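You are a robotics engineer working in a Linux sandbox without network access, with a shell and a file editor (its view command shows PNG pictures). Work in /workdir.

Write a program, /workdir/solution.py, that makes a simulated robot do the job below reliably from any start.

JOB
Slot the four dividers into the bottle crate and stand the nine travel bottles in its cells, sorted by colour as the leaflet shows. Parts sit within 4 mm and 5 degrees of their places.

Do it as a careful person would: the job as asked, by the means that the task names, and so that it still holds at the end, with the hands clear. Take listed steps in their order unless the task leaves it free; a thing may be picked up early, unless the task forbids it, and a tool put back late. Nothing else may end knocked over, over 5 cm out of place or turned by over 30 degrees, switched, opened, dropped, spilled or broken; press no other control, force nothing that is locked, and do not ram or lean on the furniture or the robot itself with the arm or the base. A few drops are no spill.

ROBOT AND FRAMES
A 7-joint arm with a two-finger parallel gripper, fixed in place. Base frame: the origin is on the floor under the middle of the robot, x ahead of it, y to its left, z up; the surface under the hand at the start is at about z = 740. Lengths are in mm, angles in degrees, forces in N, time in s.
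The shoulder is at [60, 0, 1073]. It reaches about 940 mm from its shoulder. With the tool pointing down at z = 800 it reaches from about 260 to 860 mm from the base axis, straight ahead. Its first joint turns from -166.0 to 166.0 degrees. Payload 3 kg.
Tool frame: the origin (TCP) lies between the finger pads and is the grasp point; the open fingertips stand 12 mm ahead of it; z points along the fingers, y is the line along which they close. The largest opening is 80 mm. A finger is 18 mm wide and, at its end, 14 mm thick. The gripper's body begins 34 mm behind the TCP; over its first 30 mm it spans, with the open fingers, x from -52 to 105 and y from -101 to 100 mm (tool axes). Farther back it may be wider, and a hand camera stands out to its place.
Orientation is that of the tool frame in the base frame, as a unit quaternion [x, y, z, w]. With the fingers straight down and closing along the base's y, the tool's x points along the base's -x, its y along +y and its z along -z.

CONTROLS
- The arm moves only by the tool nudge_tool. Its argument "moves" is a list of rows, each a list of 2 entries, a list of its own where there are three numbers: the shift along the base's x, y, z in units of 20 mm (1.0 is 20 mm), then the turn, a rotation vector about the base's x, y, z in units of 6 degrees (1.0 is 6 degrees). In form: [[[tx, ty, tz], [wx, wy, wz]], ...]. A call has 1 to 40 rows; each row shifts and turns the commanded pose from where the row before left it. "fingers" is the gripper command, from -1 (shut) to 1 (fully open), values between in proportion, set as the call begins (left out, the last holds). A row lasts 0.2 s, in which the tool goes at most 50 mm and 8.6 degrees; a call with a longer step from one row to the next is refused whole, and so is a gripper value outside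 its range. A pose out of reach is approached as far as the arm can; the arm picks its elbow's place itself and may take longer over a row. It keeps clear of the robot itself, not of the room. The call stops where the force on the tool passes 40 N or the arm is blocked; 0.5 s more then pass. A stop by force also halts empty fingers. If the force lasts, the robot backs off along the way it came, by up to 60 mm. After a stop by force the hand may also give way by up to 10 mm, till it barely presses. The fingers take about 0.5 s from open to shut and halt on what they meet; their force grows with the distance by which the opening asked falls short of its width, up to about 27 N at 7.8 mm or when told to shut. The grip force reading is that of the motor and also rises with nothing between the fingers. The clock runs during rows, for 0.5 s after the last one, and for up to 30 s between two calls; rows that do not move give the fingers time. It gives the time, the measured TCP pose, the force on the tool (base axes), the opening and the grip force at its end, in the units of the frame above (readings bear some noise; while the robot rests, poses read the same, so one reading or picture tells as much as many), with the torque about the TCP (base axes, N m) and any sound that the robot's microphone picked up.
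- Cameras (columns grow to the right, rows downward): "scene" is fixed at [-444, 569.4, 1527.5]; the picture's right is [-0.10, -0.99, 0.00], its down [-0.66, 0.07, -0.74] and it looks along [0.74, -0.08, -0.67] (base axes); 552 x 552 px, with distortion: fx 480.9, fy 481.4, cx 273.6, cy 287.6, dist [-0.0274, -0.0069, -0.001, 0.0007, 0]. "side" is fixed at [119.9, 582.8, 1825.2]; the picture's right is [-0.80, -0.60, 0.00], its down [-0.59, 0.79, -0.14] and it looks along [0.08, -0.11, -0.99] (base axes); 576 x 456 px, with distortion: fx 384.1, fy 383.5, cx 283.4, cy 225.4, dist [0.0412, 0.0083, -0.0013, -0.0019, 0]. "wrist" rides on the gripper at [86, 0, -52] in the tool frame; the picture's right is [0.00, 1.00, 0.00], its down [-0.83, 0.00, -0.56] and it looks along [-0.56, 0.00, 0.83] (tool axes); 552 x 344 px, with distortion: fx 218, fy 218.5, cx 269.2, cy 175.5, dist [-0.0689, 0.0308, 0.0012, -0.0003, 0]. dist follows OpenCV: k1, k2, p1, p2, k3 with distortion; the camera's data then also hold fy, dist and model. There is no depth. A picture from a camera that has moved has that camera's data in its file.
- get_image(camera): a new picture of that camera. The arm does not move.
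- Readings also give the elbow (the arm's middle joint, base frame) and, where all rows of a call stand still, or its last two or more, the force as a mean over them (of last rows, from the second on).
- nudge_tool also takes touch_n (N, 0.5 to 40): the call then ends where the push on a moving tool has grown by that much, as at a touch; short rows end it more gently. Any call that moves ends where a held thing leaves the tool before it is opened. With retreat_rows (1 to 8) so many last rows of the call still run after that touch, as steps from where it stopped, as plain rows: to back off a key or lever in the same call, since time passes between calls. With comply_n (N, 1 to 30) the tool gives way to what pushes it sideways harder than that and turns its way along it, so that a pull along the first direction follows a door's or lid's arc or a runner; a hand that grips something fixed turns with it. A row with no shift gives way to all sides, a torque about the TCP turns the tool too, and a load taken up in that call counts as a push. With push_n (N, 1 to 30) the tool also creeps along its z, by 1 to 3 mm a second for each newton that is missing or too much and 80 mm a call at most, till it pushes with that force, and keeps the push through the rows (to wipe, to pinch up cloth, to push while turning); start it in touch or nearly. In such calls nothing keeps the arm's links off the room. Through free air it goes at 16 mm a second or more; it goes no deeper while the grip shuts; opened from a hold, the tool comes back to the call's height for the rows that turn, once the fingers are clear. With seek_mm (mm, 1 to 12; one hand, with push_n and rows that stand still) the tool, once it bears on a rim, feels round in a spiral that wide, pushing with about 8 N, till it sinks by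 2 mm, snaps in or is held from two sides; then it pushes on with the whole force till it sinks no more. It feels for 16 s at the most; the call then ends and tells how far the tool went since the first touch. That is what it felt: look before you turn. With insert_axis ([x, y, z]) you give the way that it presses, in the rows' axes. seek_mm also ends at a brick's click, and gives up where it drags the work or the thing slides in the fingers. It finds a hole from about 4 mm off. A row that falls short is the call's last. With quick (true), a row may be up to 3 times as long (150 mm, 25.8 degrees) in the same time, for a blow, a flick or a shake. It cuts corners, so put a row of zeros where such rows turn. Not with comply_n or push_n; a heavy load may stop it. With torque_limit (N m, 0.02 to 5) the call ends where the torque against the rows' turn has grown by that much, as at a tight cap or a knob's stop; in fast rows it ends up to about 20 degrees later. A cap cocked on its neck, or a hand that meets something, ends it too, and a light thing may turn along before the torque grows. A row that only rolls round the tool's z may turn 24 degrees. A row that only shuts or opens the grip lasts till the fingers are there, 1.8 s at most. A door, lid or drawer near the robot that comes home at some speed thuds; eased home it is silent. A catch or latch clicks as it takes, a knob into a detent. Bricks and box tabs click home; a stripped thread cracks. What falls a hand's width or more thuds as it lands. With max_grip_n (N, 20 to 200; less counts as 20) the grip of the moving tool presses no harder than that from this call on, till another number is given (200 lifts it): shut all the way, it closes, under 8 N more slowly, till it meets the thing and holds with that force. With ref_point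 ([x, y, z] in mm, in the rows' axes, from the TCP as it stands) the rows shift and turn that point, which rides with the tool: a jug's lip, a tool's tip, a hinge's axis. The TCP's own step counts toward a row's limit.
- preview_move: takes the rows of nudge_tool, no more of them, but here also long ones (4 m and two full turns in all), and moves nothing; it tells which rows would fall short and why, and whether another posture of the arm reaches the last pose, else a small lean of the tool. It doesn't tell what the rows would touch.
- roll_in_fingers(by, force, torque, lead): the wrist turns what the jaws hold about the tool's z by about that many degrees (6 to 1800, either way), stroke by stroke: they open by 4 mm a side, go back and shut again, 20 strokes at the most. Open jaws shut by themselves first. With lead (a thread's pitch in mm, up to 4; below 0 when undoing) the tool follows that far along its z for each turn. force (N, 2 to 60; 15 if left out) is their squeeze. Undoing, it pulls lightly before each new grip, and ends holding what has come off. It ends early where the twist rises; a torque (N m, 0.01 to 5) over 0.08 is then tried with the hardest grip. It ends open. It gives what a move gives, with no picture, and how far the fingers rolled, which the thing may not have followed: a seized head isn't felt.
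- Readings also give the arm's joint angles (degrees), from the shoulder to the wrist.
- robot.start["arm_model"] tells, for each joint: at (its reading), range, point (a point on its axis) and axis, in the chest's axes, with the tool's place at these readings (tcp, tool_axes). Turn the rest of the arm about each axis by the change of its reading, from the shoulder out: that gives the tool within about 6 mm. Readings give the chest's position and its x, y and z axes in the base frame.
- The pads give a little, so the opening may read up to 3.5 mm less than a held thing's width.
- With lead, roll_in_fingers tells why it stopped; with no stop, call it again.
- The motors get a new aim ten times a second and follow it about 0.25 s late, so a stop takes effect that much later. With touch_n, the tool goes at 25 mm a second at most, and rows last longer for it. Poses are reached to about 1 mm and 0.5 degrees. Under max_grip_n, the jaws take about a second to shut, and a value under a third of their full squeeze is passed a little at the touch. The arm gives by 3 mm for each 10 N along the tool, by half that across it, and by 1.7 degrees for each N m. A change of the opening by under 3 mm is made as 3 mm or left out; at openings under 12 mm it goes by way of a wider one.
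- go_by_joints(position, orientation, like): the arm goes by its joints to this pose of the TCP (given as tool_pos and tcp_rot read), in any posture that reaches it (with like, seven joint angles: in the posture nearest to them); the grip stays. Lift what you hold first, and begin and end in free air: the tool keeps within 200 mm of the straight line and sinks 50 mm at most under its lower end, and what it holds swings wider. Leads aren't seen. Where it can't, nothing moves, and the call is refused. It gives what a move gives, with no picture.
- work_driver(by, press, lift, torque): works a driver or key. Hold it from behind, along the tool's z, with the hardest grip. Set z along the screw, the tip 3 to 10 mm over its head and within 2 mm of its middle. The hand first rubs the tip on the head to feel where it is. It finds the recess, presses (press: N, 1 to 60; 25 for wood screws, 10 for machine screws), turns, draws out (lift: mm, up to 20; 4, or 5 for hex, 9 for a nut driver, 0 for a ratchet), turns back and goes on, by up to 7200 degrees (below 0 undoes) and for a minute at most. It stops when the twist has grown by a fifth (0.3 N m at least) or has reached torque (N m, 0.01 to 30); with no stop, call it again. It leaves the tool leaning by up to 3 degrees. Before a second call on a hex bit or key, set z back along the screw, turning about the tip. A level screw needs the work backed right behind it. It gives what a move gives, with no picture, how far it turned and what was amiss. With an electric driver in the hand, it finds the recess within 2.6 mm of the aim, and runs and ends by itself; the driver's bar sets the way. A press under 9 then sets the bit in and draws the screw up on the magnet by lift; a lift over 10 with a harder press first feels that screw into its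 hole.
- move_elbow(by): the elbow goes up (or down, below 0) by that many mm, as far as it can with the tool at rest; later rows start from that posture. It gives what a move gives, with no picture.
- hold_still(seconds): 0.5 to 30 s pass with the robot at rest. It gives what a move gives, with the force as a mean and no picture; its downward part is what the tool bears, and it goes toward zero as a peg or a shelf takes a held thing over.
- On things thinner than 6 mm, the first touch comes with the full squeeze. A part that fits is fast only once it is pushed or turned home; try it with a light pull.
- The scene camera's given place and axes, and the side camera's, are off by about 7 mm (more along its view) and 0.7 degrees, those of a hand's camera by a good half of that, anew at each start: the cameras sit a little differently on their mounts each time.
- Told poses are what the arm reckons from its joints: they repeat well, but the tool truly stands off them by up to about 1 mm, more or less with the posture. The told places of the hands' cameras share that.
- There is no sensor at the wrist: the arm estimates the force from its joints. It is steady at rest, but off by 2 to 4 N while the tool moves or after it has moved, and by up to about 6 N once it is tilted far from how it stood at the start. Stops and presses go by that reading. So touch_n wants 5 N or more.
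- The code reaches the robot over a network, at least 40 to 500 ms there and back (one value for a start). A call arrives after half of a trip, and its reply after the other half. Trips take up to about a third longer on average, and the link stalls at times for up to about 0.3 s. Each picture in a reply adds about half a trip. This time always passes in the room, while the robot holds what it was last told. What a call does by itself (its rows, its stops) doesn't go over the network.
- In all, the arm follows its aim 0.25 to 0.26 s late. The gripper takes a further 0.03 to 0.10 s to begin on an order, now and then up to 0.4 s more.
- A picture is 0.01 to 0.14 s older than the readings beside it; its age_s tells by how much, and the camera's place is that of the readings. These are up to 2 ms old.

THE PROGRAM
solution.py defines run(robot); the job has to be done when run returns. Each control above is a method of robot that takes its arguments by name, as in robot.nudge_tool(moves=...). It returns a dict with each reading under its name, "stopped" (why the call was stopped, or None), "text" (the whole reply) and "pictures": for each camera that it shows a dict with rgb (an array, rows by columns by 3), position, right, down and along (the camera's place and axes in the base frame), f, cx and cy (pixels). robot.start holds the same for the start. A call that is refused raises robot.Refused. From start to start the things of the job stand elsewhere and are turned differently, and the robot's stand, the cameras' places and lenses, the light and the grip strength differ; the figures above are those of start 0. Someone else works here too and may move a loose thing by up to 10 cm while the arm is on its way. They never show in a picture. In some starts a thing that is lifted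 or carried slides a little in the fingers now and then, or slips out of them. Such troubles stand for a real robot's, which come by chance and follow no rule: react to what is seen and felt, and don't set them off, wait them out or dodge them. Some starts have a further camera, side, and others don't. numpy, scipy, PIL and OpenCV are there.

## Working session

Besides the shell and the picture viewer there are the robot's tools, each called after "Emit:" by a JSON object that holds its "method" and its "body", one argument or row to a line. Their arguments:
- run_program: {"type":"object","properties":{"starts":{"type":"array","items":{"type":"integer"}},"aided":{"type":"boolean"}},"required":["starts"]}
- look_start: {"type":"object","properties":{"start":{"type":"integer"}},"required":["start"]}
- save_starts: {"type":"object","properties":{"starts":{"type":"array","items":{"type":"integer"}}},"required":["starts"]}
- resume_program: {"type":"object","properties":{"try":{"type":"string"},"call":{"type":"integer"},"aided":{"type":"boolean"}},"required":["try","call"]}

Start 0 reads:
t: 0.0
tool_pos: [513.5, 211.9, 1000.7]
tcp_rot: [0.0, 1.0, 0.0, 0.0]
wrist_force: [0.0, 0.0, 0.0]
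ft_torque: [0.0, 0.0, 0.0]
finger_gap: 79.9
grasp_force: 0.0
joint angles: [24.9, -3.0, 0.2, 133.2, 0.0, 49.7, 25.0]
elbow: [119.9, 27.9, 1393.1]
chest position: [0.0, 0.0, 1072.9]
chest axes: [[1.0, 0.0, 0.0], [0.0, 1.0, 0.0], [0.0, 0.0, 1.0]]
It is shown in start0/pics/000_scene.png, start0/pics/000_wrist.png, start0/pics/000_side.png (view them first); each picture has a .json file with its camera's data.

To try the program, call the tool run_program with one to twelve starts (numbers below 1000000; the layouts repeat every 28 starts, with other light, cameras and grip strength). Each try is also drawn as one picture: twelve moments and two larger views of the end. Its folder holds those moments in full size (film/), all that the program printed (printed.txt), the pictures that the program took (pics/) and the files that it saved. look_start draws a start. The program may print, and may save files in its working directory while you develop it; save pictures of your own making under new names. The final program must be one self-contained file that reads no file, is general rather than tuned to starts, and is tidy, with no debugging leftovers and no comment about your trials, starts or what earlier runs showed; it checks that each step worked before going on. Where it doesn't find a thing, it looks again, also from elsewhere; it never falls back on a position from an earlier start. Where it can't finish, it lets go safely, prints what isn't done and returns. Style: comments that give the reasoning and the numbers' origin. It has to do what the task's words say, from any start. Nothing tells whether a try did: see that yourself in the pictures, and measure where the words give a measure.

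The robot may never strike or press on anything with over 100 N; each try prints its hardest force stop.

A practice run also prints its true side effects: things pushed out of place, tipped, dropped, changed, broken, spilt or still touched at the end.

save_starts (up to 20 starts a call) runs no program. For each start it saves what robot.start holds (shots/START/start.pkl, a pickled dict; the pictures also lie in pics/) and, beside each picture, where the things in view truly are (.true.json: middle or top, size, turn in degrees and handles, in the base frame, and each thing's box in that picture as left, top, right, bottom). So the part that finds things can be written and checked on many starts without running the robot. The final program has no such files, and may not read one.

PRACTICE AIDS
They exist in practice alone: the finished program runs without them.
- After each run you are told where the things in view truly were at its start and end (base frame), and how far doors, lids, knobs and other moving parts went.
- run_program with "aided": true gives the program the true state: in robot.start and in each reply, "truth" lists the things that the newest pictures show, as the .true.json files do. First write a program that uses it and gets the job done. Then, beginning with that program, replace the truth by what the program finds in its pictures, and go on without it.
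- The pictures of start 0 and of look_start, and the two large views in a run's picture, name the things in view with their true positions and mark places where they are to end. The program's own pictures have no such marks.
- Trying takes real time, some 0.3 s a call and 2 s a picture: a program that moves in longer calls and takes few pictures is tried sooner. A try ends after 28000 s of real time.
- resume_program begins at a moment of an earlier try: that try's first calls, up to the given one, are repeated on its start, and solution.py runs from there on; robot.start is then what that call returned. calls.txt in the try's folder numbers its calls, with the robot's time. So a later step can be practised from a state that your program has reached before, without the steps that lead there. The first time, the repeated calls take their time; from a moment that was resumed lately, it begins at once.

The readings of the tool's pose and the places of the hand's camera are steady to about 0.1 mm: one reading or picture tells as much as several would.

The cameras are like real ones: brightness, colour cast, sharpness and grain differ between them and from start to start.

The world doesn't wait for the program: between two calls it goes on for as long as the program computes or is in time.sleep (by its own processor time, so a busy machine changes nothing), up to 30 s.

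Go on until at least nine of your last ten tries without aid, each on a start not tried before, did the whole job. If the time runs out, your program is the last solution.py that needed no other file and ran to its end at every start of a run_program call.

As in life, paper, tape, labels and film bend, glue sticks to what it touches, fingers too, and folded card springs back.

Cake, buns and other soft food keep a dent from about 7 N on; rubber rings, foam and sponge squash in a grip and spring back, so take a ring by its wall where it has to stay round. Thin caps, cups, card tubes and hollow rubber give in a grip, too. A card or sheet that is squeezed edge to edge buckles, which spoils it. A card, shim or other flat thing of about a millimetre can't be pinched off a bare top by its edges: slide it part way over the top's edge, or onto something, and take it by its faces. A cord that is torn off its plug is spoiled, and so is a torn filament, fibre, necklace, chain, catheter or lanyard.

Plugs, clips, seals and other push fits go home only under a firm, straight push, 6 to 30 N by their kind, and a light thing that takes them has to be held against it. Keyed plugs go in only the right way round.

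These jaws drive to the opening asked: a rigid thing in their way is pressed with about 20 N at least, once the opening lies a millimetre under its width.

```bash
cd /workdir; ls -laR . | head -50; cat start0/pics/*.json; nproc; python3 -c "import cv2, scipy, numpy; print(cv2.__version__, scipy.__version__, numpy.__version__)"
```

```text
.:
total 16
drwxr-xr-x  4 agent agent 4096 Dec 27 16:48 .
drwxr-xr-x 22 root  root  4096 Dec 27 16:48 ..
drwxr-xr-x  2 agent agent 4096 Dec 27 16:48 pics
drwxr-xr-x  3 agent agent 4096 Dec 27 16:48 start0

./pics:
total 8
drwxr-xr-x 2 agent agent 4096 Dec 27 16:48 .
drwxr-xr-x 4 agent agent 4096 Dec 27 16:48 ..

./start0:
total 12
drwxr-xr-x 3 agent agent 4096 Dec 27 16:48 .
drwxr-xr-x 4 agent agent 4096 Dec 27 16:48 ..
drwxr-xr-x 2 agent agent 4096 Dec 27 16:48 pics

./start0/pics:
total 964
drwxr-xr-x 2 agent agent   4096 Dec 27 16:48 .
drwxr-xr-x 3 agent agent   4096 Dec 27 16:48 ..
-rw-r--r-- 1 agent agent    276 Jan  1  1970 000_scene.json
-rw-r--r-- 1 agent agent 388635 Jan  1  1970 000_scene.png
-rw-r--r-- 1 agent agent    274 Jan  1  1970 000_side.json
-rw-r--r-- 1 agent agent 340143 Jan  1  1970 000_side.png
-rw-r--r-- 1 agent agent    272 Jan  1  1970 000_wrist.json
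-rw-r--r-- 1 agent agent 230633 Jan  1  1970 000_wrist.png
{"position": [-444.0, 569.4, 1527.5], "right": [-0.1031, -0.9947, 0.0], "down": [-0.6636, 0.0688, -0.7449], "along": [0.7409, -0.0768, -0.6672], "f": 480.9, "cx": 273.6, "cy": 287.6, "fy": 481.4, "dist": [-0.0274, -0.0069, -0.001, 0.0007, 0], "model": "radial", "age_s": 0.03}{"position": [119.9, 582.8, 1825.2], "right": [-0.8009, -0.5988, 0.0], "down": [-0.593, 0.7933, -0.138], "along": [0.0827, -0.1106, -0.9904], "f": 384.1, "cx": 283.4, "cy": 225.4, "fy": 383.5, "dist": [0.0412, 0.0083, -0.0013, -0.0019, 0], "model": "radial", "age_s": 0.025}{"position": [426.1, 211.9, 1052.6], "right": [0.0007, 1.0, -0.0006], "down": [0.8264, -0.0002, 0.563], "along": [0.563, -0.0009, -0.8264], "f": 218.0, "cx": 269.2, "cy": 175.5, "fy": 218.5, "dist": [-0.0689, 0.0308, 0.0012, -0.0003, 0], "model": "radial", "age_s": 0.035}2
4.12.0 1.16.1 2.3.5
```

View /workdir/start0/pics/000_scene.png

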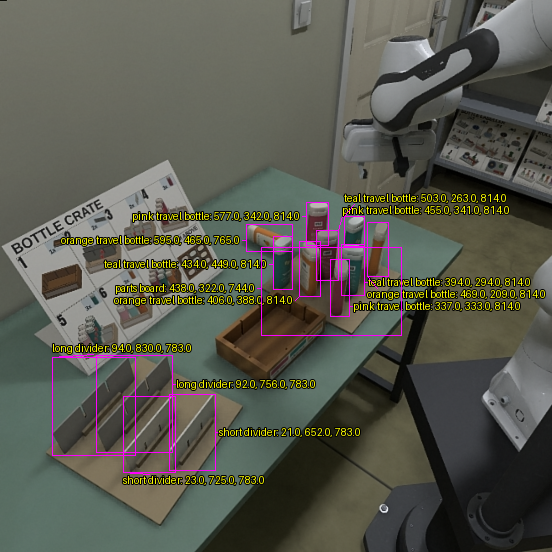

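View /workdir/start0/pics/000_wrist.png

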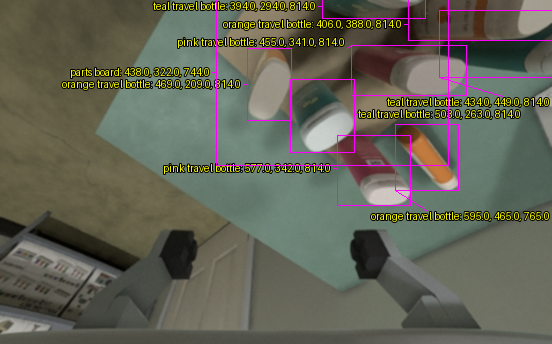

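View /workdir/start0/pics/000_side.png

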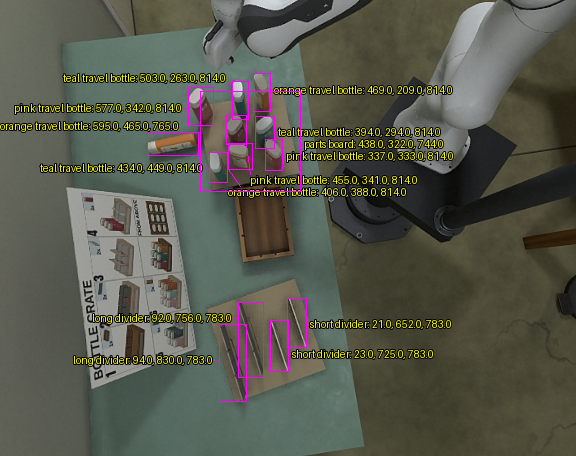

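Emit:
{"method": "save_starts", "body": {
  "starts": [0,1,2,3,4,5,6,7,8,9,10,11,12,13]
}}

```text
shots/0: start.pkl, pics/000_scene.true.json, pics/000_wrist.true.json, pics/000_side.true.json
shots/1: start.pkl, pics/000_scene.true.json, pics/000_wrist.true.json, pics/000_side.true.json
shots/2: start.pkl, pics/000_scene.true.json, pics/000_wrist.true.json, pics/000_side.true.json
shots/3: start.pkl, pics/000_scene.true.json, pics/000_wrist.true.json, pics/000_side.true.json
shots/4: start.pkl, pics/000_scene.true.json, pics/000_wrist.true.json, pics/000_side.true.json
shots/5: start.pkl, pics/000_scene.true.json, pics/000_wrist.true.json, pics/000_side.true.json
shots/6: start.pkl, pics/000_scene.true.json, pics/000_wrist.true.json, pics/000_side.true.json
shots/7: start.pkl, pics/000_scene.true.json, pics/000_wrist.true.json, pics/000_side.true.json
shots/8: start.pkl, pics/000_scene.true.json, pics/000_wrist.true.json, pics/000_side.true.json
shots/9: start.pkl, pics/000_scene.true.json, pics/000_wrist.true.json, pics/000_side.true.json
shots/10: start.pkl, pics/000_scene.true.json, pics/000_wrist.true.json, pics/000_side.true.json
shots/11: start.pkl, pics/000_scene.true.json, pics/000_wrist.true.json, pics/000_side.true.json
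shots/12: start.pkl, pics/000_scene.true.json, pics/000_wrist.true.json, pics/000_side.true.json
shots/13: start.pkl, pics/000_scene.true.json, pics/000_wrist.true.json, pics/000_side.true.json
```

Emit:
{"method": "look_start", "body": {
  "start": 1
}}

```text
t: 0.0
tool_pos: [191.5, 461.9, 1011.3]
tcp_rot: [0.0, 1.0, 0.0, 0.0]
wrist_force: [0.0, 0.0, 0.0]
ft_torque: [0.0, 0.0, 0.0]
finger_gap: 80.0
grasp_force: 0.0
joint angles: [74.0, -7.2, 0.2, 136.3, 0.0, 50.9, 74.1]
elbow: [71.8, 41.0, 1397.1]
chest position: [0.2, 0.0, 1073.1]
chest axes: [[1.0, 0.0, 0.0], [0.0, 1.0, 0.0], [0.0, 0.0, 1.0]]
pictures: runs/002_start1/pics/000_scene.png, runs/002_start1/pics/000_wrist.png, runs/002_start1/pics/000_side.png
```

Emit:
{"method": "save_starts", "body": {
  "starts": [14,15,16,17,18,19,20,21,22,23,24,25,26,27]
}}

```text
shots/14: start.pkl, pics/000_scene.true.json, pics/000_wrist.true.json, pics/000_side.true.json
shots/15: start.pkl, pics/000_scene.true.json, pics/000_wrist.true.json, pics/000_side.true.json
shots/16: start.pkl, pics/000_scene.true.json, pics/000_wrist.true.json, pics/000_side.true.json
shots/17: start.pkl, pics/000_scene.true.json, pics/000_wrist.true.json, pics/000_side.true.json
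shots/18: start.pkl, pics/000_scene.true.json, pics/000_wrist.true.json, pics/000_side.true.json
shots/19: start.pkl, pics/000_scene.true.json, pics/000_wrist.true.json, pics/000_side.true.json
shots/20: start.pkl, pics/000_scene.true.json, pics/000_wrist.true.json, pics/000_side.true.json
shots/21: start.pkl, pics/000_scene.true.json, pics/000_wrist.true.json, pics/000_side.true.json
shots/22: start.pkl, pics/000_scene.true.json, pics/000_wrist.true.json, pics/000_side.true.json
shots/23: start.pkl, pics/000_scene.true.json, pics/000_wrist.true.json, pics/000_side.true.json
shots/24: start.pkl, pics/000_scene.true.json, pics/000_wrist.true.json, pics/000_side.true.json
shots/25: start.pkl, pics/000_scene.true.json, pics/000_wrist.true.json, pics/000_side.true.json
shots/26: start.pkl, pics/000_scene.true.json, pics/000_wrist.true.json, pics/000_side.true.json
shots/27: start.pkl, pics/000_scene.true.json, pics/000_wrist.true.json, pics/000_side.true.json
```

```bash
cd /workdir; ls shots/0 shots/0/pics; cat shots/0/pics/000_scene.true.json; echo; python3 -c "
import pickle
s=pickle.load(open('shots/0/start.pkl','rb'))
for k,v in s.items():
    if k=='pictures':
        for c,p in v.items(): print(c,{a:(b if a!='rgb' else b.shape) for a,b in p.items()})
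    else: print(k,v)
"
```

```text
shots/0:
pics
start.pkl

shots/0/pics:
000_scene.json
000_scene.png
000_scene.true.json
000_side.json
000_side.png
000_side.true.json
000_wrist.json
000_wrist.png
000_wrist.true.json
{"time_s": 0.0, "things": [{"name": "long divider", "centre": [94.0, 830.0, 783.0], "size": [188.0, 3.0, 70.0], "yaw": -34.0, "tilt": 0, "foot_top_z": [748.0, 818.0], "box": [52, 357, 135, 455]}, {"name": "short divider", "centre": [23.0, 725.0, 783.0], "size": [125.0, 3.0, 70.0], "yaw": -34.0, "tilt": 3, "foot_top_z": [748.0, 818.0], "box": [123, 396, 175, 472]}, {"name": "long divider", "centre": [92.0, 756.0, 783.0], "size": [188.0, 3.0, 70.0], "yaw": -34.0, "tilt": 0, "foot_top_z": [748.0, 818.0], "box": [96, 355, 172, 452]}, {"name": "short divider", "centre": [21.0, 652.0, 783.0], "size": [125.0, 3.0, 70.0], "yaw": -34.0, "tilt": 3, "foot_top_z": [748.0, 818.0], "box": [169, 394, 215, 470]}, {"name": "pink travel bottle", "centre": [455.0, 341.0, 814.0], "size": [52.0, 30.0, 133.0], "yaw": 92.0, "tilt": 0, "foot_top_z": [748.0, 881.0], "box": [316, 230, 338, 280]}, {"name": "pink travel bottle", "centre": [337.0, 333.0, 814.0], "size": [52.0, 30.0, 133.0], "yaw": -9.0, "tilt": 0, "foot_top_z": [748.0, 881.0], "box": [330, 259, 349, 316]}, {"name": "pink travel bottle", "centre": [577.0, 342.0, 814.0], "size": [52.0, 30.0, 133.0], "yaw": 92.0, "tilt": 0, "foot_top_z": [748.0, 881.0], "box": [306, 202, 328, 245]}, {"name": "teal travel bottle", "centre": [434.0, 449.0, 814.0], "size": [52.0, 30.0, 133.0], "yaw": -46.0, "tilt": 0, "foot_top_z": [748.0, 881.0], "box": [273, 236, 292, 289]}, {"name": "teal travel bottle", "centre": [503.0, 263.0, 814.0], "size": [52.0, 30.0, 133.0], "yaw": -51.0, "tilt": 0, "foot_top_z": [748.0, 881.0], "box": [344, 216,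 364, 246]}, {"name": "teal travel bottle", "centre": [394.0, 294.0, 814.0], "size": [52.0, 30.0, 133.0], "yaw": 75.0, "tilt": 0, "foot_top_z": [748.0, 881.0], "box": [341, 244, 364, 295]}, {"name": "orange travel bottle", "centre": [469.0, 209.0, 814.0], "size": [52.0, 30.0, 133.0], "yaw": 155.0, "tilt": 0, "foot_top_z": [748.0, 881.0], "box": [367, 222, 388, 276]}, {"name": "orange travel bottle", "centre": [595.0, 465.0, 765.0], "size": [52.0, 30.0, 133.0], "yaw": 50.0, "tilt": 91, "foot_top_z": [738.0, 792.0], "box": [246, 224, 292, 251]}, {"name": "orange travel bottle", "centre": [406.0, 388.0, 814.0], "size": [52.0, 30.0, 133.0], "yaw": 22.0, "tilt": 0, "foot_top_z": [748.0, 881.0], "box": [299, 241, 320, 296]}, {"name": "parts board", "centre": [438.0, 322.0, 744.0], "size": [256.0, 256.0, 8.0], "yaw": -42.0, "tilt": 0, "foot_top_z": [740.0, 748.0], "box": [261, 247, 401, 335]}]}
stopped None
text t: 0.0
tool_pos: [513.5, 211.9, 1000.7]
tcp_rot: [0.0, 1.0, 0.0, 0.0]
wrist_force: [0.0, 0.0, 0.0]
ft_torque: [0.0, 0.0, 0.0]
finger_gap: 79.9
grasp_force: 0.0
joint angles: [24.9, -3.0, 0.2, 133.2, 0.0, 49.7, 25.0]
elbow: [119.9, 27.9, 1393.1]
chest position: [0.0, 0.0, 1072.9]
chest axes: [[1.0, 0.0, 0.0], [0.0, 1.0, 0.0], [0.0, 0.0, 1.0]]
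t 0.0
tool_pos [513.5, 211.9, 1000.7]
tcp_rot [0.0, 1.0, 0.0, 0.0]
wrist_force [0.0, 0.0, 0.0]
ft_torque [0.0, 0.0, 0.0]
finger_gap 79.9
grasp_force 0.0
joint angles [24.9, -3.0, 0.2, 133.2, 0.0, 49.7, 25.0]
elbow [119.9, 27.9, 1393.1]
chest position [0.0, 0.0, 1072.9]
chest axes [[1.0, 0.0, 0.0], [0.0, 1.0, 0.0], [0.0, 0.0, 1.0]]
scene {'position': array([-444. ,  569.4, 1527.5]), 'right': array([-0.1031, -0.9947,  0.    ]), 'down': array([-0.6636,  0.0688, -0.7449]), 'along': array([ 0.7409, -0.0768, -0.6672]), 'f': 480.9, 'cx': 273.6, 'cy': 287.6, 'fy': 481.4, 'dist': array([-0.0274, -0.0069, -0.001 ,  0.0007,  0.    ]), 'model': 'radial', 'age_s': 0.03, 'rgb': (552, 552, 3)}
wrist {'position': array([ 426.1,  211.9, 1052.6]), 'right': array([ 7.e-04,  1.e+00, -6.e-04]), 'down': array([ 8.264e-01, -2.000e-04,  5.630e-01]), 'along': array([ 0.563 , -0.0009, -0.8264]), 'f': 218.0, 'cx': 269.2, 'cy': 175.5, 'fy': 218.5, 'dist': array([-0.0689,  0.0308,  0.0012, -0.0003,  0.    ]), 'model': 'radial', 'age_s': 0.035, 'rgb': (344, 552, 3)}
side {'position': array([ 119.9,  582.8, 1825.2]), 'right': array([-0.8009, -0.5988,  0.    ]), 'down': array([-0.593 ,  0.7933, -0.138 ]), 'along': array([ 0.0827, -0.1106, -0.9904]), 'f': 384.1, 'cx': 283.4, 'cy': 225.4, 'fy': 383.5, 'dist': array([ 0.0412,  0.0083, -0.0013, -0.0019,  0.    ]), 'model': 'radial', 'age_s': 0.025, 'rgb': (456, 576, 3)}
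arm_model {'at': [24.85, -2.96, 0.19, 133.23, 0.01, 49.69, 25.05], 'range': [[-164.0, 164.0], [-99.0, 99.0], [-164.0, 164.0], [6.0, 174.0], [-164.0, 164.0], [-33.0, 179.0], [-209.0, 119.0]], 'point': [[60.0, 0.0, 0.0], [60.0, 0.0, 0.0], [45.2, -6.9, 315.6], [119.8, 28.0, 319.8], [433.6, 174.6, 134.6], [433.6, 174.6, 134.6], [513.4, 211.8, 27.6]], 'axis': [[0.0, 0.0, 1.0], [-0.4203, 0.9074, 0.0], [-0.0469, -0.0217, 0.9987], [-0.4233, 0.906, -0.0002], [0.6914, 0.3229, -0.6464], [-0.4232, 0.9061, -0.0001], [0.0006, 0.0002, -1.0]], 'slides': [False, False, False, False, False, False, False], 'tcp': [513.5, 211.8, -72.4], 'tool_axes': [[-1.0, 0.0003, -0.0006], [0.0003, 1.0, 0.0002], [0.0006, 0.0002, -1.0]]}
```

```bash
cd /workdir; mkdir -p tmp; cat > tmp/sheet.py <<'E'
import pickle, numpy as np, cv2, json, glob
for g in range(0,28,7):
  pass
def sheet(ids, cam, name, cols=3):
    ims=[]
    for i in ids:
        s=pickle.load(open(f'shots/{i}/start.pkl','rb'))
        im=np.zeros((560,600,3),np.uint8)
        if cam in s['pictures']:
            r=s['pictures'][cam]['rgb']; h,w=min(560,r.shape[0]),min(600,r.shape[1]); im[:h,:w]=r[:h,:w,::-1]
        cv2.putText(im,str(i),(5,25),0,1,(0,255,255),2)
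        ims.append(im)
    while len(ims)%cols: ims.append(ims[0]*0)
    cv2.imwrite(name,np.vstack([np.hstack(ims[k:k+cols]) for k in range(0,len(ims),cols)]))
for k in range(0,28,6): sheet(range(k,min(28,k+6)),'scene',f'tmp/sc{k}.png')
for i in range(28):
    s=pickle.load(open(f'shots/{i}/start.pkl','rb'))
    print(i,s['tool_pos'],s['joint angles'],s['chest position'],{c:(p['rgb'].shape[:2],p['f'],list(map(int,p['position']))) for c,p in s['pictures'].items()})
E
python3 tmp/sheet.py
```

```text
0 [513.5, 211.9, 1000.7] [24.9, -3.0, 0.2, 133.2, 0.0, 49.7, 25.0] [0.0, 0.0, 1072.9] {'scene': ((552, 552), 480.9, [-444, 569, 1527]), 'wrist': ((344, 552), 218.0, [426, 211, 1052]), 'side': ((456, 576), 384.1, [119, 582, 1825])}
1 [191.5, 461.9, 1011.3] [74.0, -7.2, 0.2, 136.3, 0.0, 50.9, 74.1] [0.2, 0.0, 1073.1] {'scene': ((552, 552), 739.1, [652, -1103, 1885]), 'wrist': ((344, 552), 218.0, [104, 461, 1063]), 'side': ((456, 576), 433.0, [462, -32, 1862])}
2 [456.1, 27.9, 1034.9] [3.5, -24.0, 0.5, 149.1, 0.2, 54.8, 3.9] [-0.0, 0.0, 1072.9] {'scene': ((552, 552), 487.1, [-354, -530, 1432]), 'wrist': ((344, 552), 218.0, [370, 27, 1086]), 'side': ((456, 576), 324.7, [429, 120, 1779])}
3 [-41.2, 378.1, 1033.3] [77.0, -27.8, 27.3, 149.7, 14.9, 56.3, 93.1] [-0.1, 0.0, 1073.0] {'scene': ((552, 552), 484.2, [-250, 553, 1642]), 'wrist': ((344, 552), 218.0, [-126, 378, 1085]), 'side': ((456, 576), 613.2, [208, 47, 2075])}
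4 [393.5, 87.6, 1028.5] [20.1, -34.0, -5.4, 157.8, -3.6, 56.2, 17.6] [-0.0, 0.1, 1073.0] {'scene': ((552, 552), 713.6, [-726, 637, 1702]), 'wrist': ((344, 552), 218.0, [307, 87, 1080]), 'side': ((456, 576), 399.9, [400, 371, 1857])}
5 [353.8, 402.3, 1033.5] [53.6, -5.9, 0.3, 131.3, 0.0, 54.8, 53.8] [0.1, 0.1, 1073.0] {'scene': ((552, 552), 483.5, [850, 437, 1672]), 'wrist': ((344, 552), 218.0, [266, 402, 1085]), 'side': ((456, 576), 613.2, [232, 10, 2107])}
6 [483.1, 42.7, 1008.6] [5.1, -16.4, 0.7, 146.4, 0.3, 50.0, 5.5] [0.0, 0.0, 1073.0] {'scene': ((552, 552), 586.7, [-267, -171, 1500]), 'wrist': ((344, 552), 218.0, [396, 41, 1060]), 'side': ((456, 576), 492.6, [340, 55, 1847])}
7 [520.8, 24.3, 1029.6] [2.9, -11.8, 0.1, 138.4, 0.0, 53.5, 2.9] [0.0, -0.1, 1072.9] {'scene': ((552, 552), 485.6, [-147, -672, 1560]), 'wrist': ((344, 552), 218.0, [434, 24, 1081]), 'side': ((456, 576), 584.6, [38, -309, 2278])}
8 [422.7, 39.8, 1002.4] [6.0, -27.2, 0.3, 157.0, 0.2, 50.3, 6.1] [-0.0, -0.0, 1072.9] {'scene': ((552, 552), 739.1, [0, 1255, 1722]), 'wrist': ((344, 552), 218.0, [335, 40, 1054]), 'side': ((456, 576), 613.2, [735, 333, 2237])}
9 [-80.6, 482.8, 1015.6] [43.8, -8.1, 61.6, 131.7, 9.0, 52.5, 99.6] [0.1, 0.0, 1073.1] {'scene': ((552, 552), 739.1, [820, -361, 1689]), 'wrist': ((344, 552), 218.0, [-167, 481, 1067]), 'side': ((456, 576), 427.9, [15, 406, 1830])}
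10 [381.9, 69.8, 1075.0] [19.6, -40.7, -6.8, 155.0, -4.8, 65.6, 16.5] [0.0, 0.0, 1073.1] {'scene': ((552, 552), 559.6, [-340, 706, 1551]), 'wrist': ((344, 552), 218.0, [295, 70, 1126]), 'side': ((456, 576), 469.2, [34, 311, 1834])}
11 [433.9, 63.2, 1011.8] [9.2, -25.3, 0.5, 154.0, 0.3, 51.3, 9.4] [0.0, -0.1, 1072.9] {'scene': ((552, 552), 518.9, [-138, -303, 1643]), 'wrist': ((344, 552), 218.0, [348, 63, 1063]), 'side': ((456, 576), 613.2, [83, 50, 2135])}
12 [459.0, 118.4, 1065.4] [16.7, -22.5, -0.1, 143.0, -0.2, 59.5, 16.7] [-0.0, -0.1, 1072.9] {'scene': ((552, 552), 543.4, [-135, 604, 1591]), 'wrist': ((344, 552), 218.0, [372, 117, 1117]), 'side': ((456, 576), 613.2, [41, -150, 2110])}
13 [342.3, 430.3, 1007.4] [55.7, -1.4, 1.0, 130.3, 0.2, 50.8, 56.9] [0.1, 0.1, 1072.9] {'scene': ((552, 552), 739.1, [237, -971, 1811]), 'wrist': ((344, 552), 218.0, [256, 430, 1059]), 'side': ((456, 576), 613.2, [14, 265, 2156])}
14 [349.3, 426.9, 1100.4] [55.4, -6.7, 0.4, 121.9, 0.1, 64.8, 55.8] [0.2, -0.1, 1073.0] {'scene': ((552, 552), 739.1, [-828, 562, 1985]), 'wrist': ((344, 552), 218.0, [263, 427, 1152]), 'side': ((456, 576), 613.2, [183, 146, 2114])}
15 [362.8, 426.2, 1017.5] [54.3, -0.7, 0.3, 127.7, 0.0, 53.0, 54.6] [-0.0, -0.0, 1073.0] {'scene': ((552, 552), 653.6, [-123, -423, 1466]), 'wrist': ((344, 552), 218.0, [276, 425, 1069]), 'side': ((456, 576), 417.4, [206, 13, 1851])}
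16 [158.7, 364.6, 1015.3] [74.9, -25.8, 0.0, 153.8, 0.1, 52.2, 74.7] [-0.0, -0.0, 1073.1] {'scene': ((552, 552), 489.0, [588, -320, 1433]), 'wrist': ((344, 552), 218.0, [73, 364, 1067]), 'side': ((456, 576), 613.2, [189, 69, 2209])}
17 [473.7, 102.4, 998.8] [12.9, -15.2, 1.0, 146.9, 0.4, 48.4, 13.7] [0.0, 0.0, 1073.0] {'scene': ((552, 552), 739.1, [-207, 1153, 1624]), 'wrist': ((344, 552), 218.0, [388, 102, 1050]), 'side': ((456, 576), 463.2, [182, -2, 1884])}
18 [421.1, 175.9, 1065.8] [24.6, -25.2, 1.3, 145.3, 0.6, 59.9, 25.5] [0.1, -0.1, 1073.1] {'scene': ((552, 552), 701.5, [-801, 681, 1518]), 'wrist': ((344, 552), 218.0, [333, 175, 1117]), 'side': ((456, 576), 572.9, [-86, 434, 2112])}
19 [430.5, -102.6, 1065.1] [-14.3, -28.5, -1.1, 148.2, -0.6, 60.3, -14.9] [-0.0, 0.3, 1073.0] {'scene': ((552, 552), 514.9, [382, 699, 1561]), 'wrist': ((344, 552), 218.0, [344, -101, 1116]), 'side': ((456, 576), 415.9, [394, -5, 1800])}
20 [453.7, 267.2, 1038.7] [34.1, -10.1, 0.1, 135.2, 0.0, 54.9, 34.1] [-0.1, 0.0, 1072.9] {'scene': ((552, 552), 739.1, [-948, 1134, 1864]), 'wrist': ((344, 552), 218.0, [366, 266, 1090]), 'side': ((456, 576), 329.5, [-55, 478, 1797])}
21 [404.8, 267.0, 1033.3] [37.7, -16.5, 0.1, 142.6, 0.0, 53.9, 37.7] [0.1, 0.0, 1072.8] {'scene': ((552, 552), 684.5, [-682, 794, 1649]), 'wrist': ((344, 552), 218.0, [319, 267, 1085]), 'side': ((456, 576), 542.5, [679, 344, 2146])}
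22 [447.1, -114.5, 1056.7] [-15.4, -24.3, -1.0, 145.9, -0.4, 58.3, -16.0] [0.0, 0.1, 1072.9] {'scene': ((552, 552), 467.9, [69, 727, 1528]), 'wrist': ((344, 552), 218.0, [361, -114, 1108]), 'side': ((456, 576), 580.4, [225, 543, 2120])}
23 [506.3, 196.4, 1067.0] [23.0, -9.9, 0.8, 130.4, 0.0, 59.5, 23.7] [0.1, -0.1, 1072.9] {'scene': ((552, 552), 575.3, [-119, -437, 1501]), 'wrist': ((344, 552), 218.0, [420, 196, 1119]), 'side': ((456, 576), 465.8, [103, 65, 1814])}
24 [463.5, 282.0, 1030.4] [35.0, -6.6, 0.0, 132.6, 0.1, 54.1, 35.0] [-0.1, -0.0, 1072.9] {'scene': ((552, 552), 539.3, [209, -330, 1615]), 'wrist': ((344, 552), 218.0, [376, 283, 1082]), 'side': ((456, 576), 365.7, [267, 307, 1805])}
25 [478.9, 79.1, 1103.2] [9.7, -22.6, 0.9, 137.4, 0.4, 65.0, 10.4] [-0.0, 0.1, 1073.0] {'scene': ((552, 552), 662.9, [-713, 505, 1756]), 'wrist': ((344, 552), 218.0, [392, 80, 1154]), 'side': ((456, 576), 419.6, [8, 493, 1846])}
26 [41.9, 413.8, 1052.7] [63.7, -24.7, 27.4, 144.3, 13.0, 58.6, 82.0] [-0.1, -0.1, 1073.0] {'scene': ((552, 552), 481.0, [366, -485, 1474]), 'wrist': ((344, 552), 218.0, [-43, 414, 1104]), 'side': ((456, 576), 534.5, [224, 18, 1893])}
27 [298.3, 405.3, 1002.3] [58.8, -8.0, 0.7, 138.8, 0.2, 49.3, 59.4] [0.0, 0.3, 1073.1] {'scene': ((552, 552), 562.8, [260, 927, 1582]), 'wrist': ((344, 552), 218.0, [211, 406, 1054]), 'side': ((456, 576), 447.4, [243, -30, 1821])}
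```

View /workdir/tmp/sc0.png

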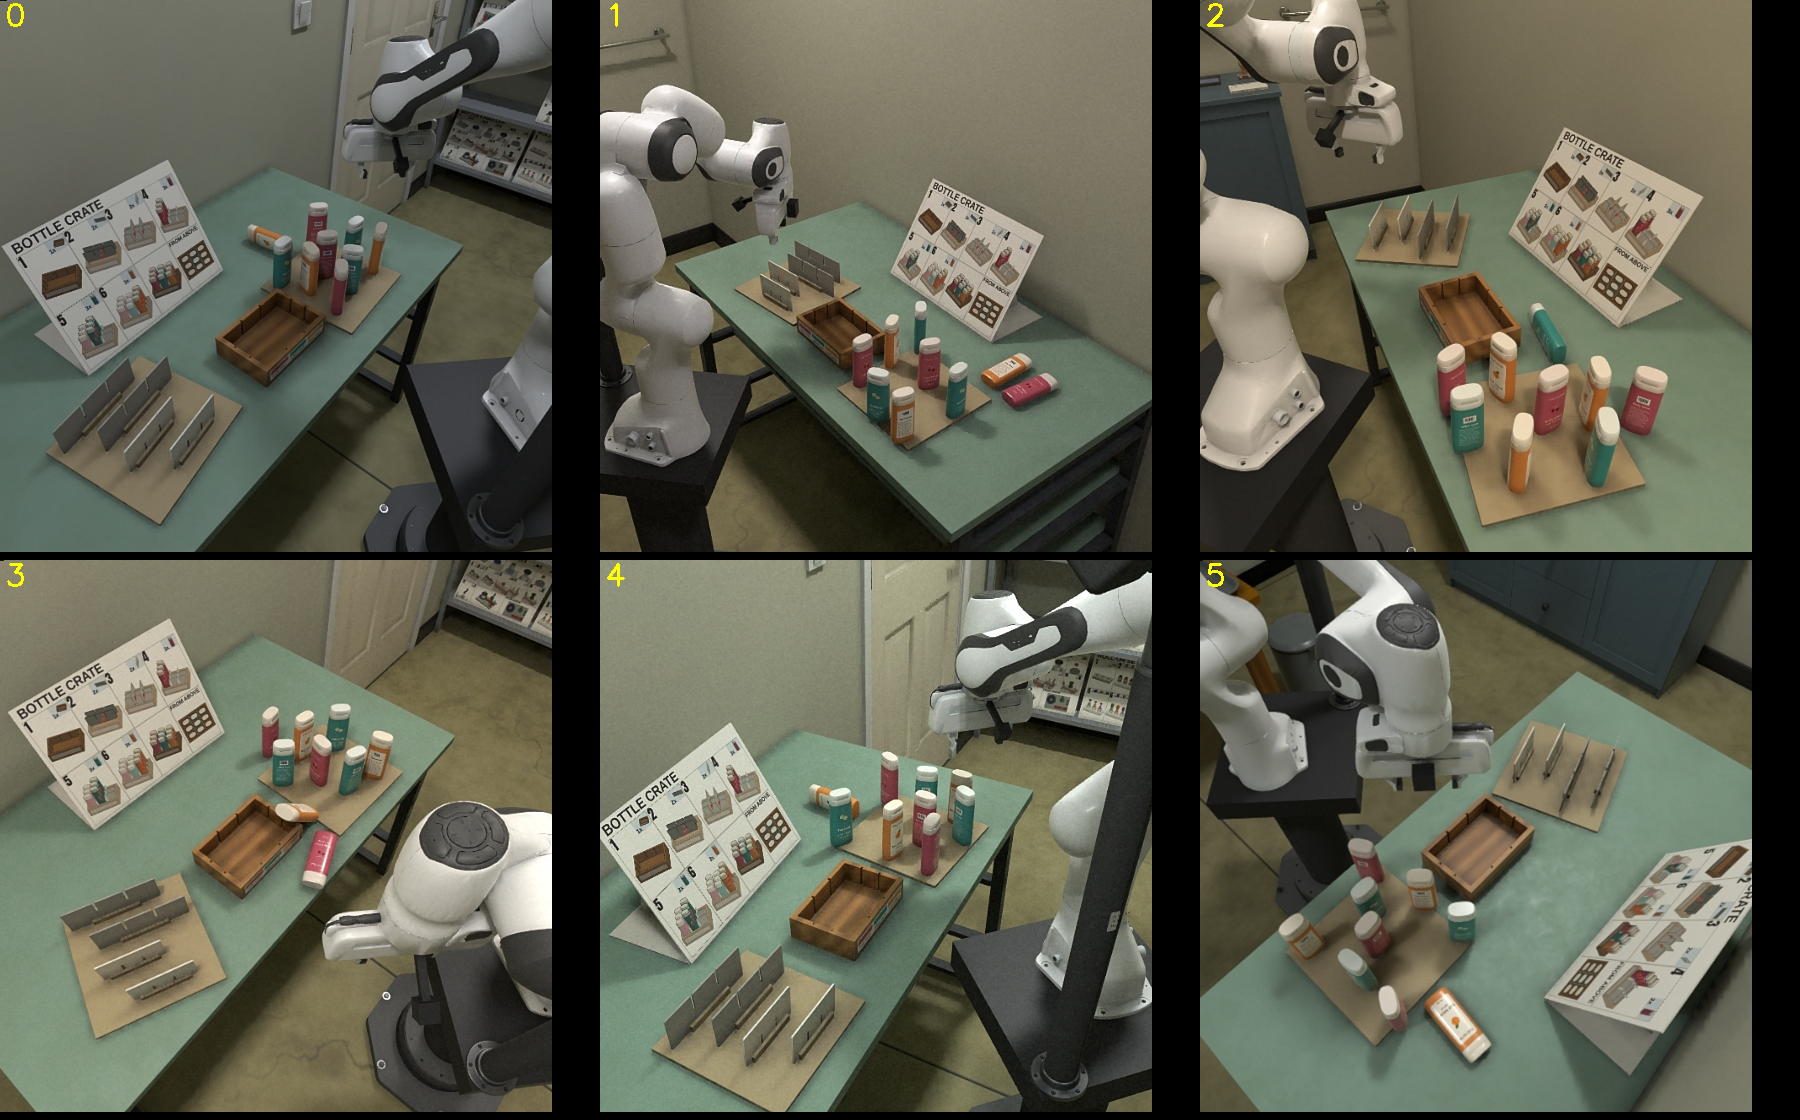

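View /workdir/tmp/sc6.png

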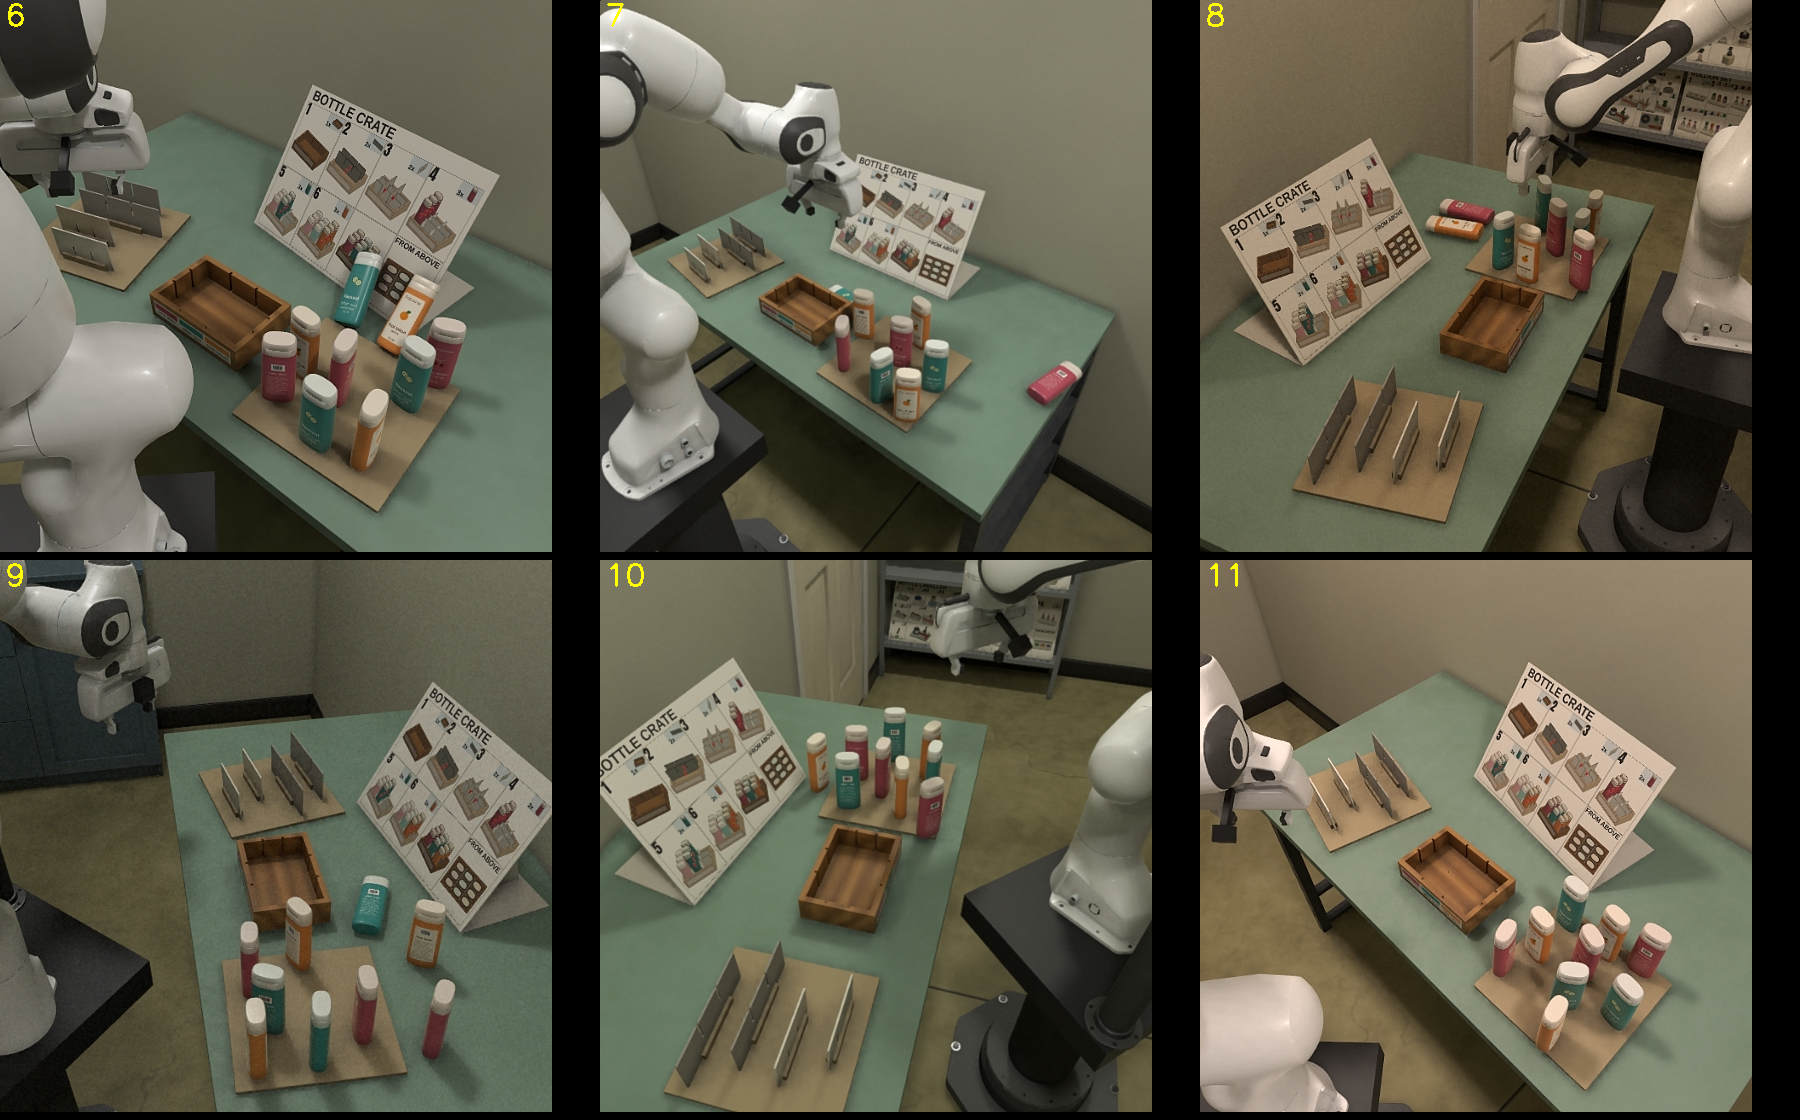

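View /workdir/tmp/sc12.png

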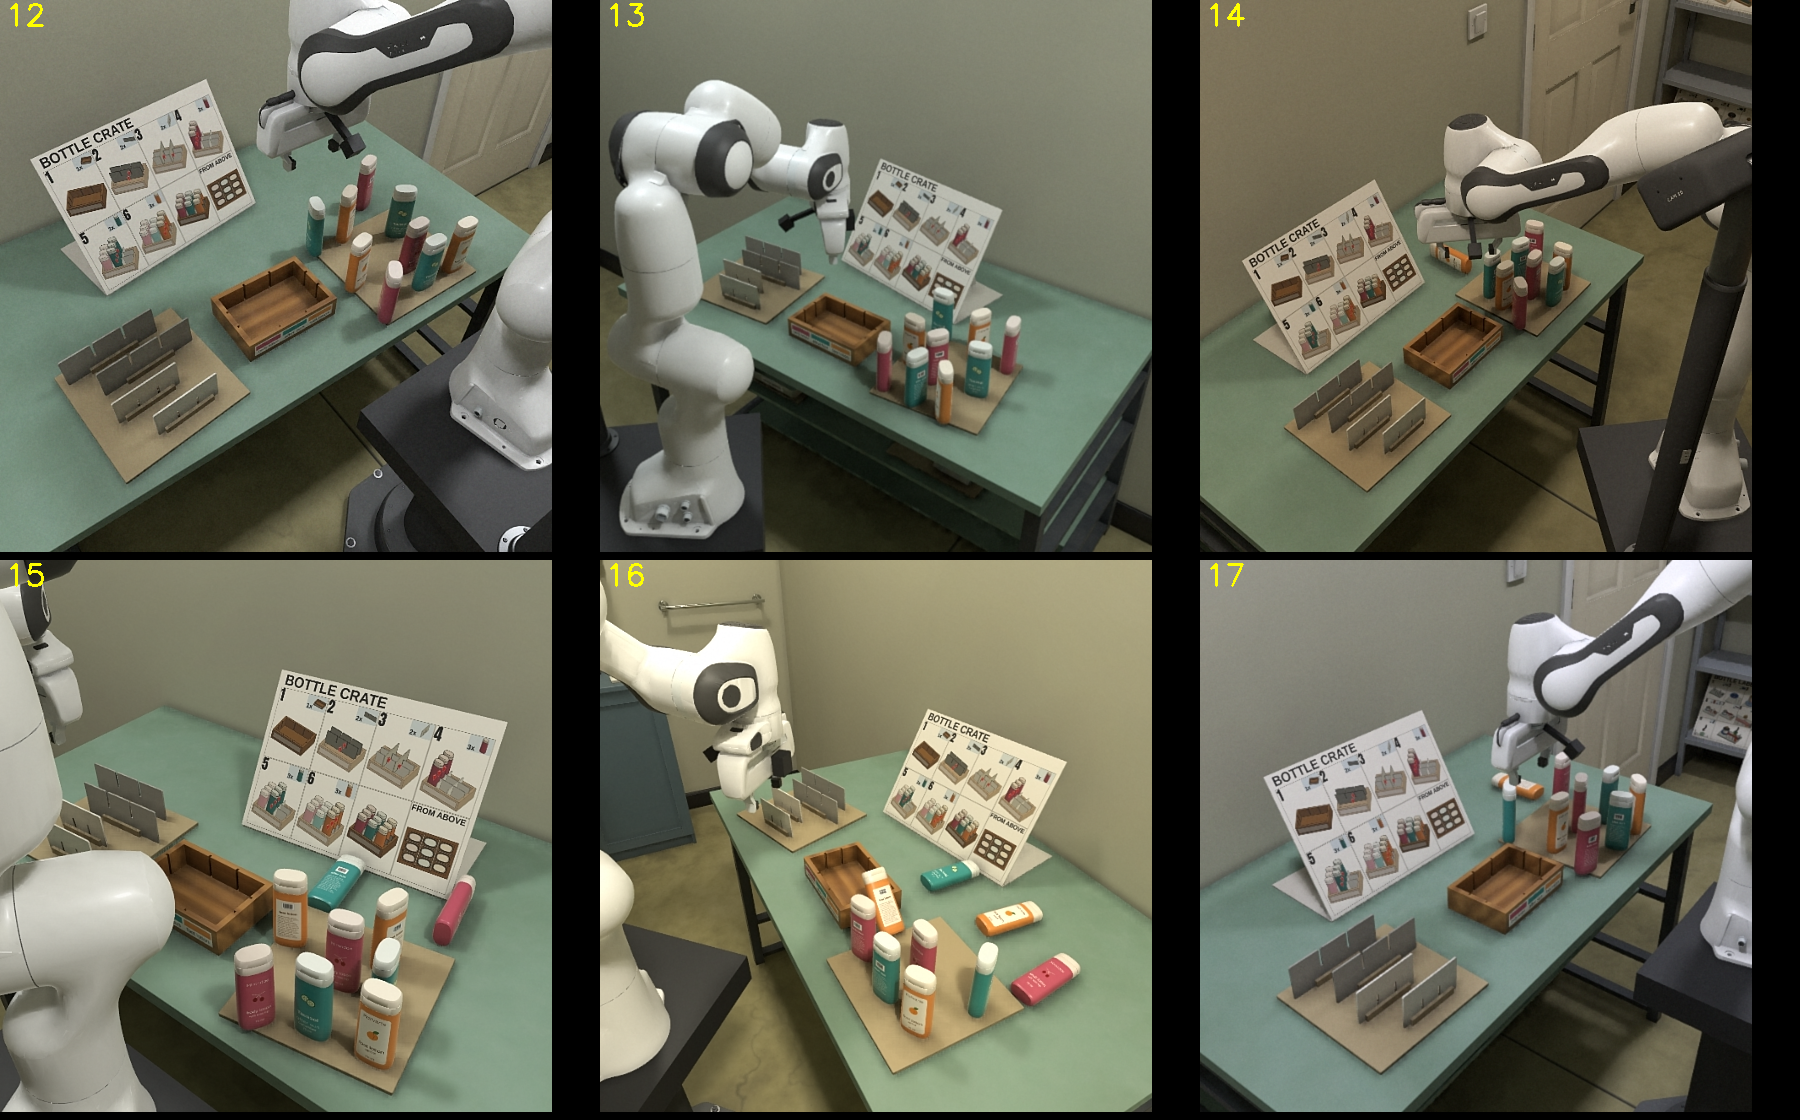

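```bash
cd /workdir; cat > tmp/truth.py <<'E'
import json,glob,numpy as np
def truth(i):
    T={}
    for f in glob.glob(f'shots/{i}/pics/*.true.json'):
        for t in json.load(open(f))['things']:
            T[(t['name'],tuple(t.get('centre',t.get('top',[0]))))]=t
    return list(T.values())
if __name__=='__main__':
  names=set()
  for i in range(28):
    T=truth(i)
    names|={(t['name'],tuple(t['size'])) for t in T}
    print(i,len(T),[(t['name'][:4],[int(x) for x in t['centre']],int(t['yaw']),t['tilt']) for t in T if ('bottle' in t['name'] and t['tilt']>5) or ('bottle' not in t['name'] and 'divider' not in t['name'])])
  print(names)
E
python3 tmp/truth.py
```

```text
0 14 [('oran', [595, 465, 765], 50, 91), ('part', [438, 322, 744], -42, 0)]
1 15 [('pink', [829, 242, 755], -51, 90), ('oran', [776, 307, 755], 136, 90), ('part', [193, 608, 751], -36, 0)]
2 15 [('teal', [364, -414, 765], 35, 91), ('part', [627, 2, 751], -166, 0)]
3 13 [('pink', [279, 411, 755], 69, 90), ('oran', [376, 450, 797], -135, 44)]
4 15 [('oran', [661, 317, 765], 38, 91), ('part', [498, 175, 744], -50, 0)]
5 15 [('oran', [679, 432, 755], -52, 90), ('part', [527, 286, 744], -45, 0)]
6 15 [('teal', [467, -388, 790], -133, 57), ('oran', [393, -457, 796], -140, 46), ('part', [713, 86, 751], -118, 0)]
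7 16 [('pink', [653, -525, 755], 77, 90), ('teal', [578, 16, 755], -5, 90), ('leaf', [844, 36, 873], -88, 0), ('part', [475, -220, 744], -90, 0)]
8 16 [('pink', [658, -153, 755], 88, 90), ('oran', [654, -76, 755], -85, 90), ('part', [435, -71, 744], -92, 0), ('leaf', [778, 243, 873], -98, 0)]
9 15 [('teal', [416, 541, 755], -160, 90), ('part', [52, 738, 751], -36, 0)]
10 14 [('part', [491, 180, 744], -45, 0)]
11 15 [('part', [750, -9, 751], -148, 0)]
12 16 [('part', [401, -77, 744], -90, 0), ('leaf', [789, 287, 873], -80, 0)]
13 16 [('part', [579, 263, 744], -39, 0), ('leaf', [598, 692, 873], -55, 0)]
14 15 [('oran', [770, 430, 765], 42, 91), ('part', [238, 663, 751], -47, 0)]
15 15 [('pink', [644, -177, 765], -172, 91), ('teal', [596, 15, 755], 97, 90), ('part', [461, 457, 751], -88, 0)]
16 15 [('pink', [705, 321, 755], -39, 90), ('teal', [488, 566, 755], -46, 90), ('oran', [628, 461, 755], -51, 90), ('oran', [381, 384, 797], -132, 43), ('part', [491, 251, 744], -45, 0)]
17 16 [('oran', [716, -215, 755], 88, 90), ('part', [488, -121, 744], -88, 0), ('leaf', [779, 223, 873], -93, 0)]
18 14 [('pink', [249, 361, 755], 34, 90), ('teal', [464, 575, 755], -126, 90), ('part', [485, 313, 744], -48, 0)]
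19 15 [('pink', [815, -178, 755], 90, 90), ('part', [614, -209, 744], -94, 0)]
20 15 [('pink', [307, 305, 755], -97, 90), ('teal', [404, 395, 792], -123, 51), ('part', [537, 273, 744], -33, 0)]
21 15 [('teal', [633, 452, 755], 136, 90), ('part', [552, 237, 744], -42, 0)]
22 15 [('teal', [721, 78, 755], 2, 90), ('part', [570, -119, 744], -90, 0)]
23 16 [('part', [440, 386, 751], -77, 0), ('leaf', [762, -35, 873], -88, 0)]
24 16 [('part', [494, 508, 751], -105, 0), ('leaf', [845, 196, 873], -88, 0)]
25 14 [('pink', [734, 395, 765], 46, 91), ('teal', [595, 504, 758], -45, 87), ('part', [530, 293, 744], -46, 0)]
26 14 [('pink', [820, 250, 755], -64, 90)]
27 15 [('part', [556, 583, 751], -83, 0)]
{('short divider', (125.0, 3.0, 70.0)), ('leaflet', (420.0, 193.0, 265.0)), ('parts board', (256.0, 256.0, 8.0)), ('bottle crate', (202.0, 139.0, 54.0)), ('long divider', (188.0, 3.0, 70.0)), ('teal travel bottle', (52.0, 30.0, 133.0)), ('orange travel bottle', (52.0, 30.0, 133.0)), ('pink travel bottle', (52.0, 30.0, 133.0)), ('parts board', (256.0, 256.0, 22.0))}
```

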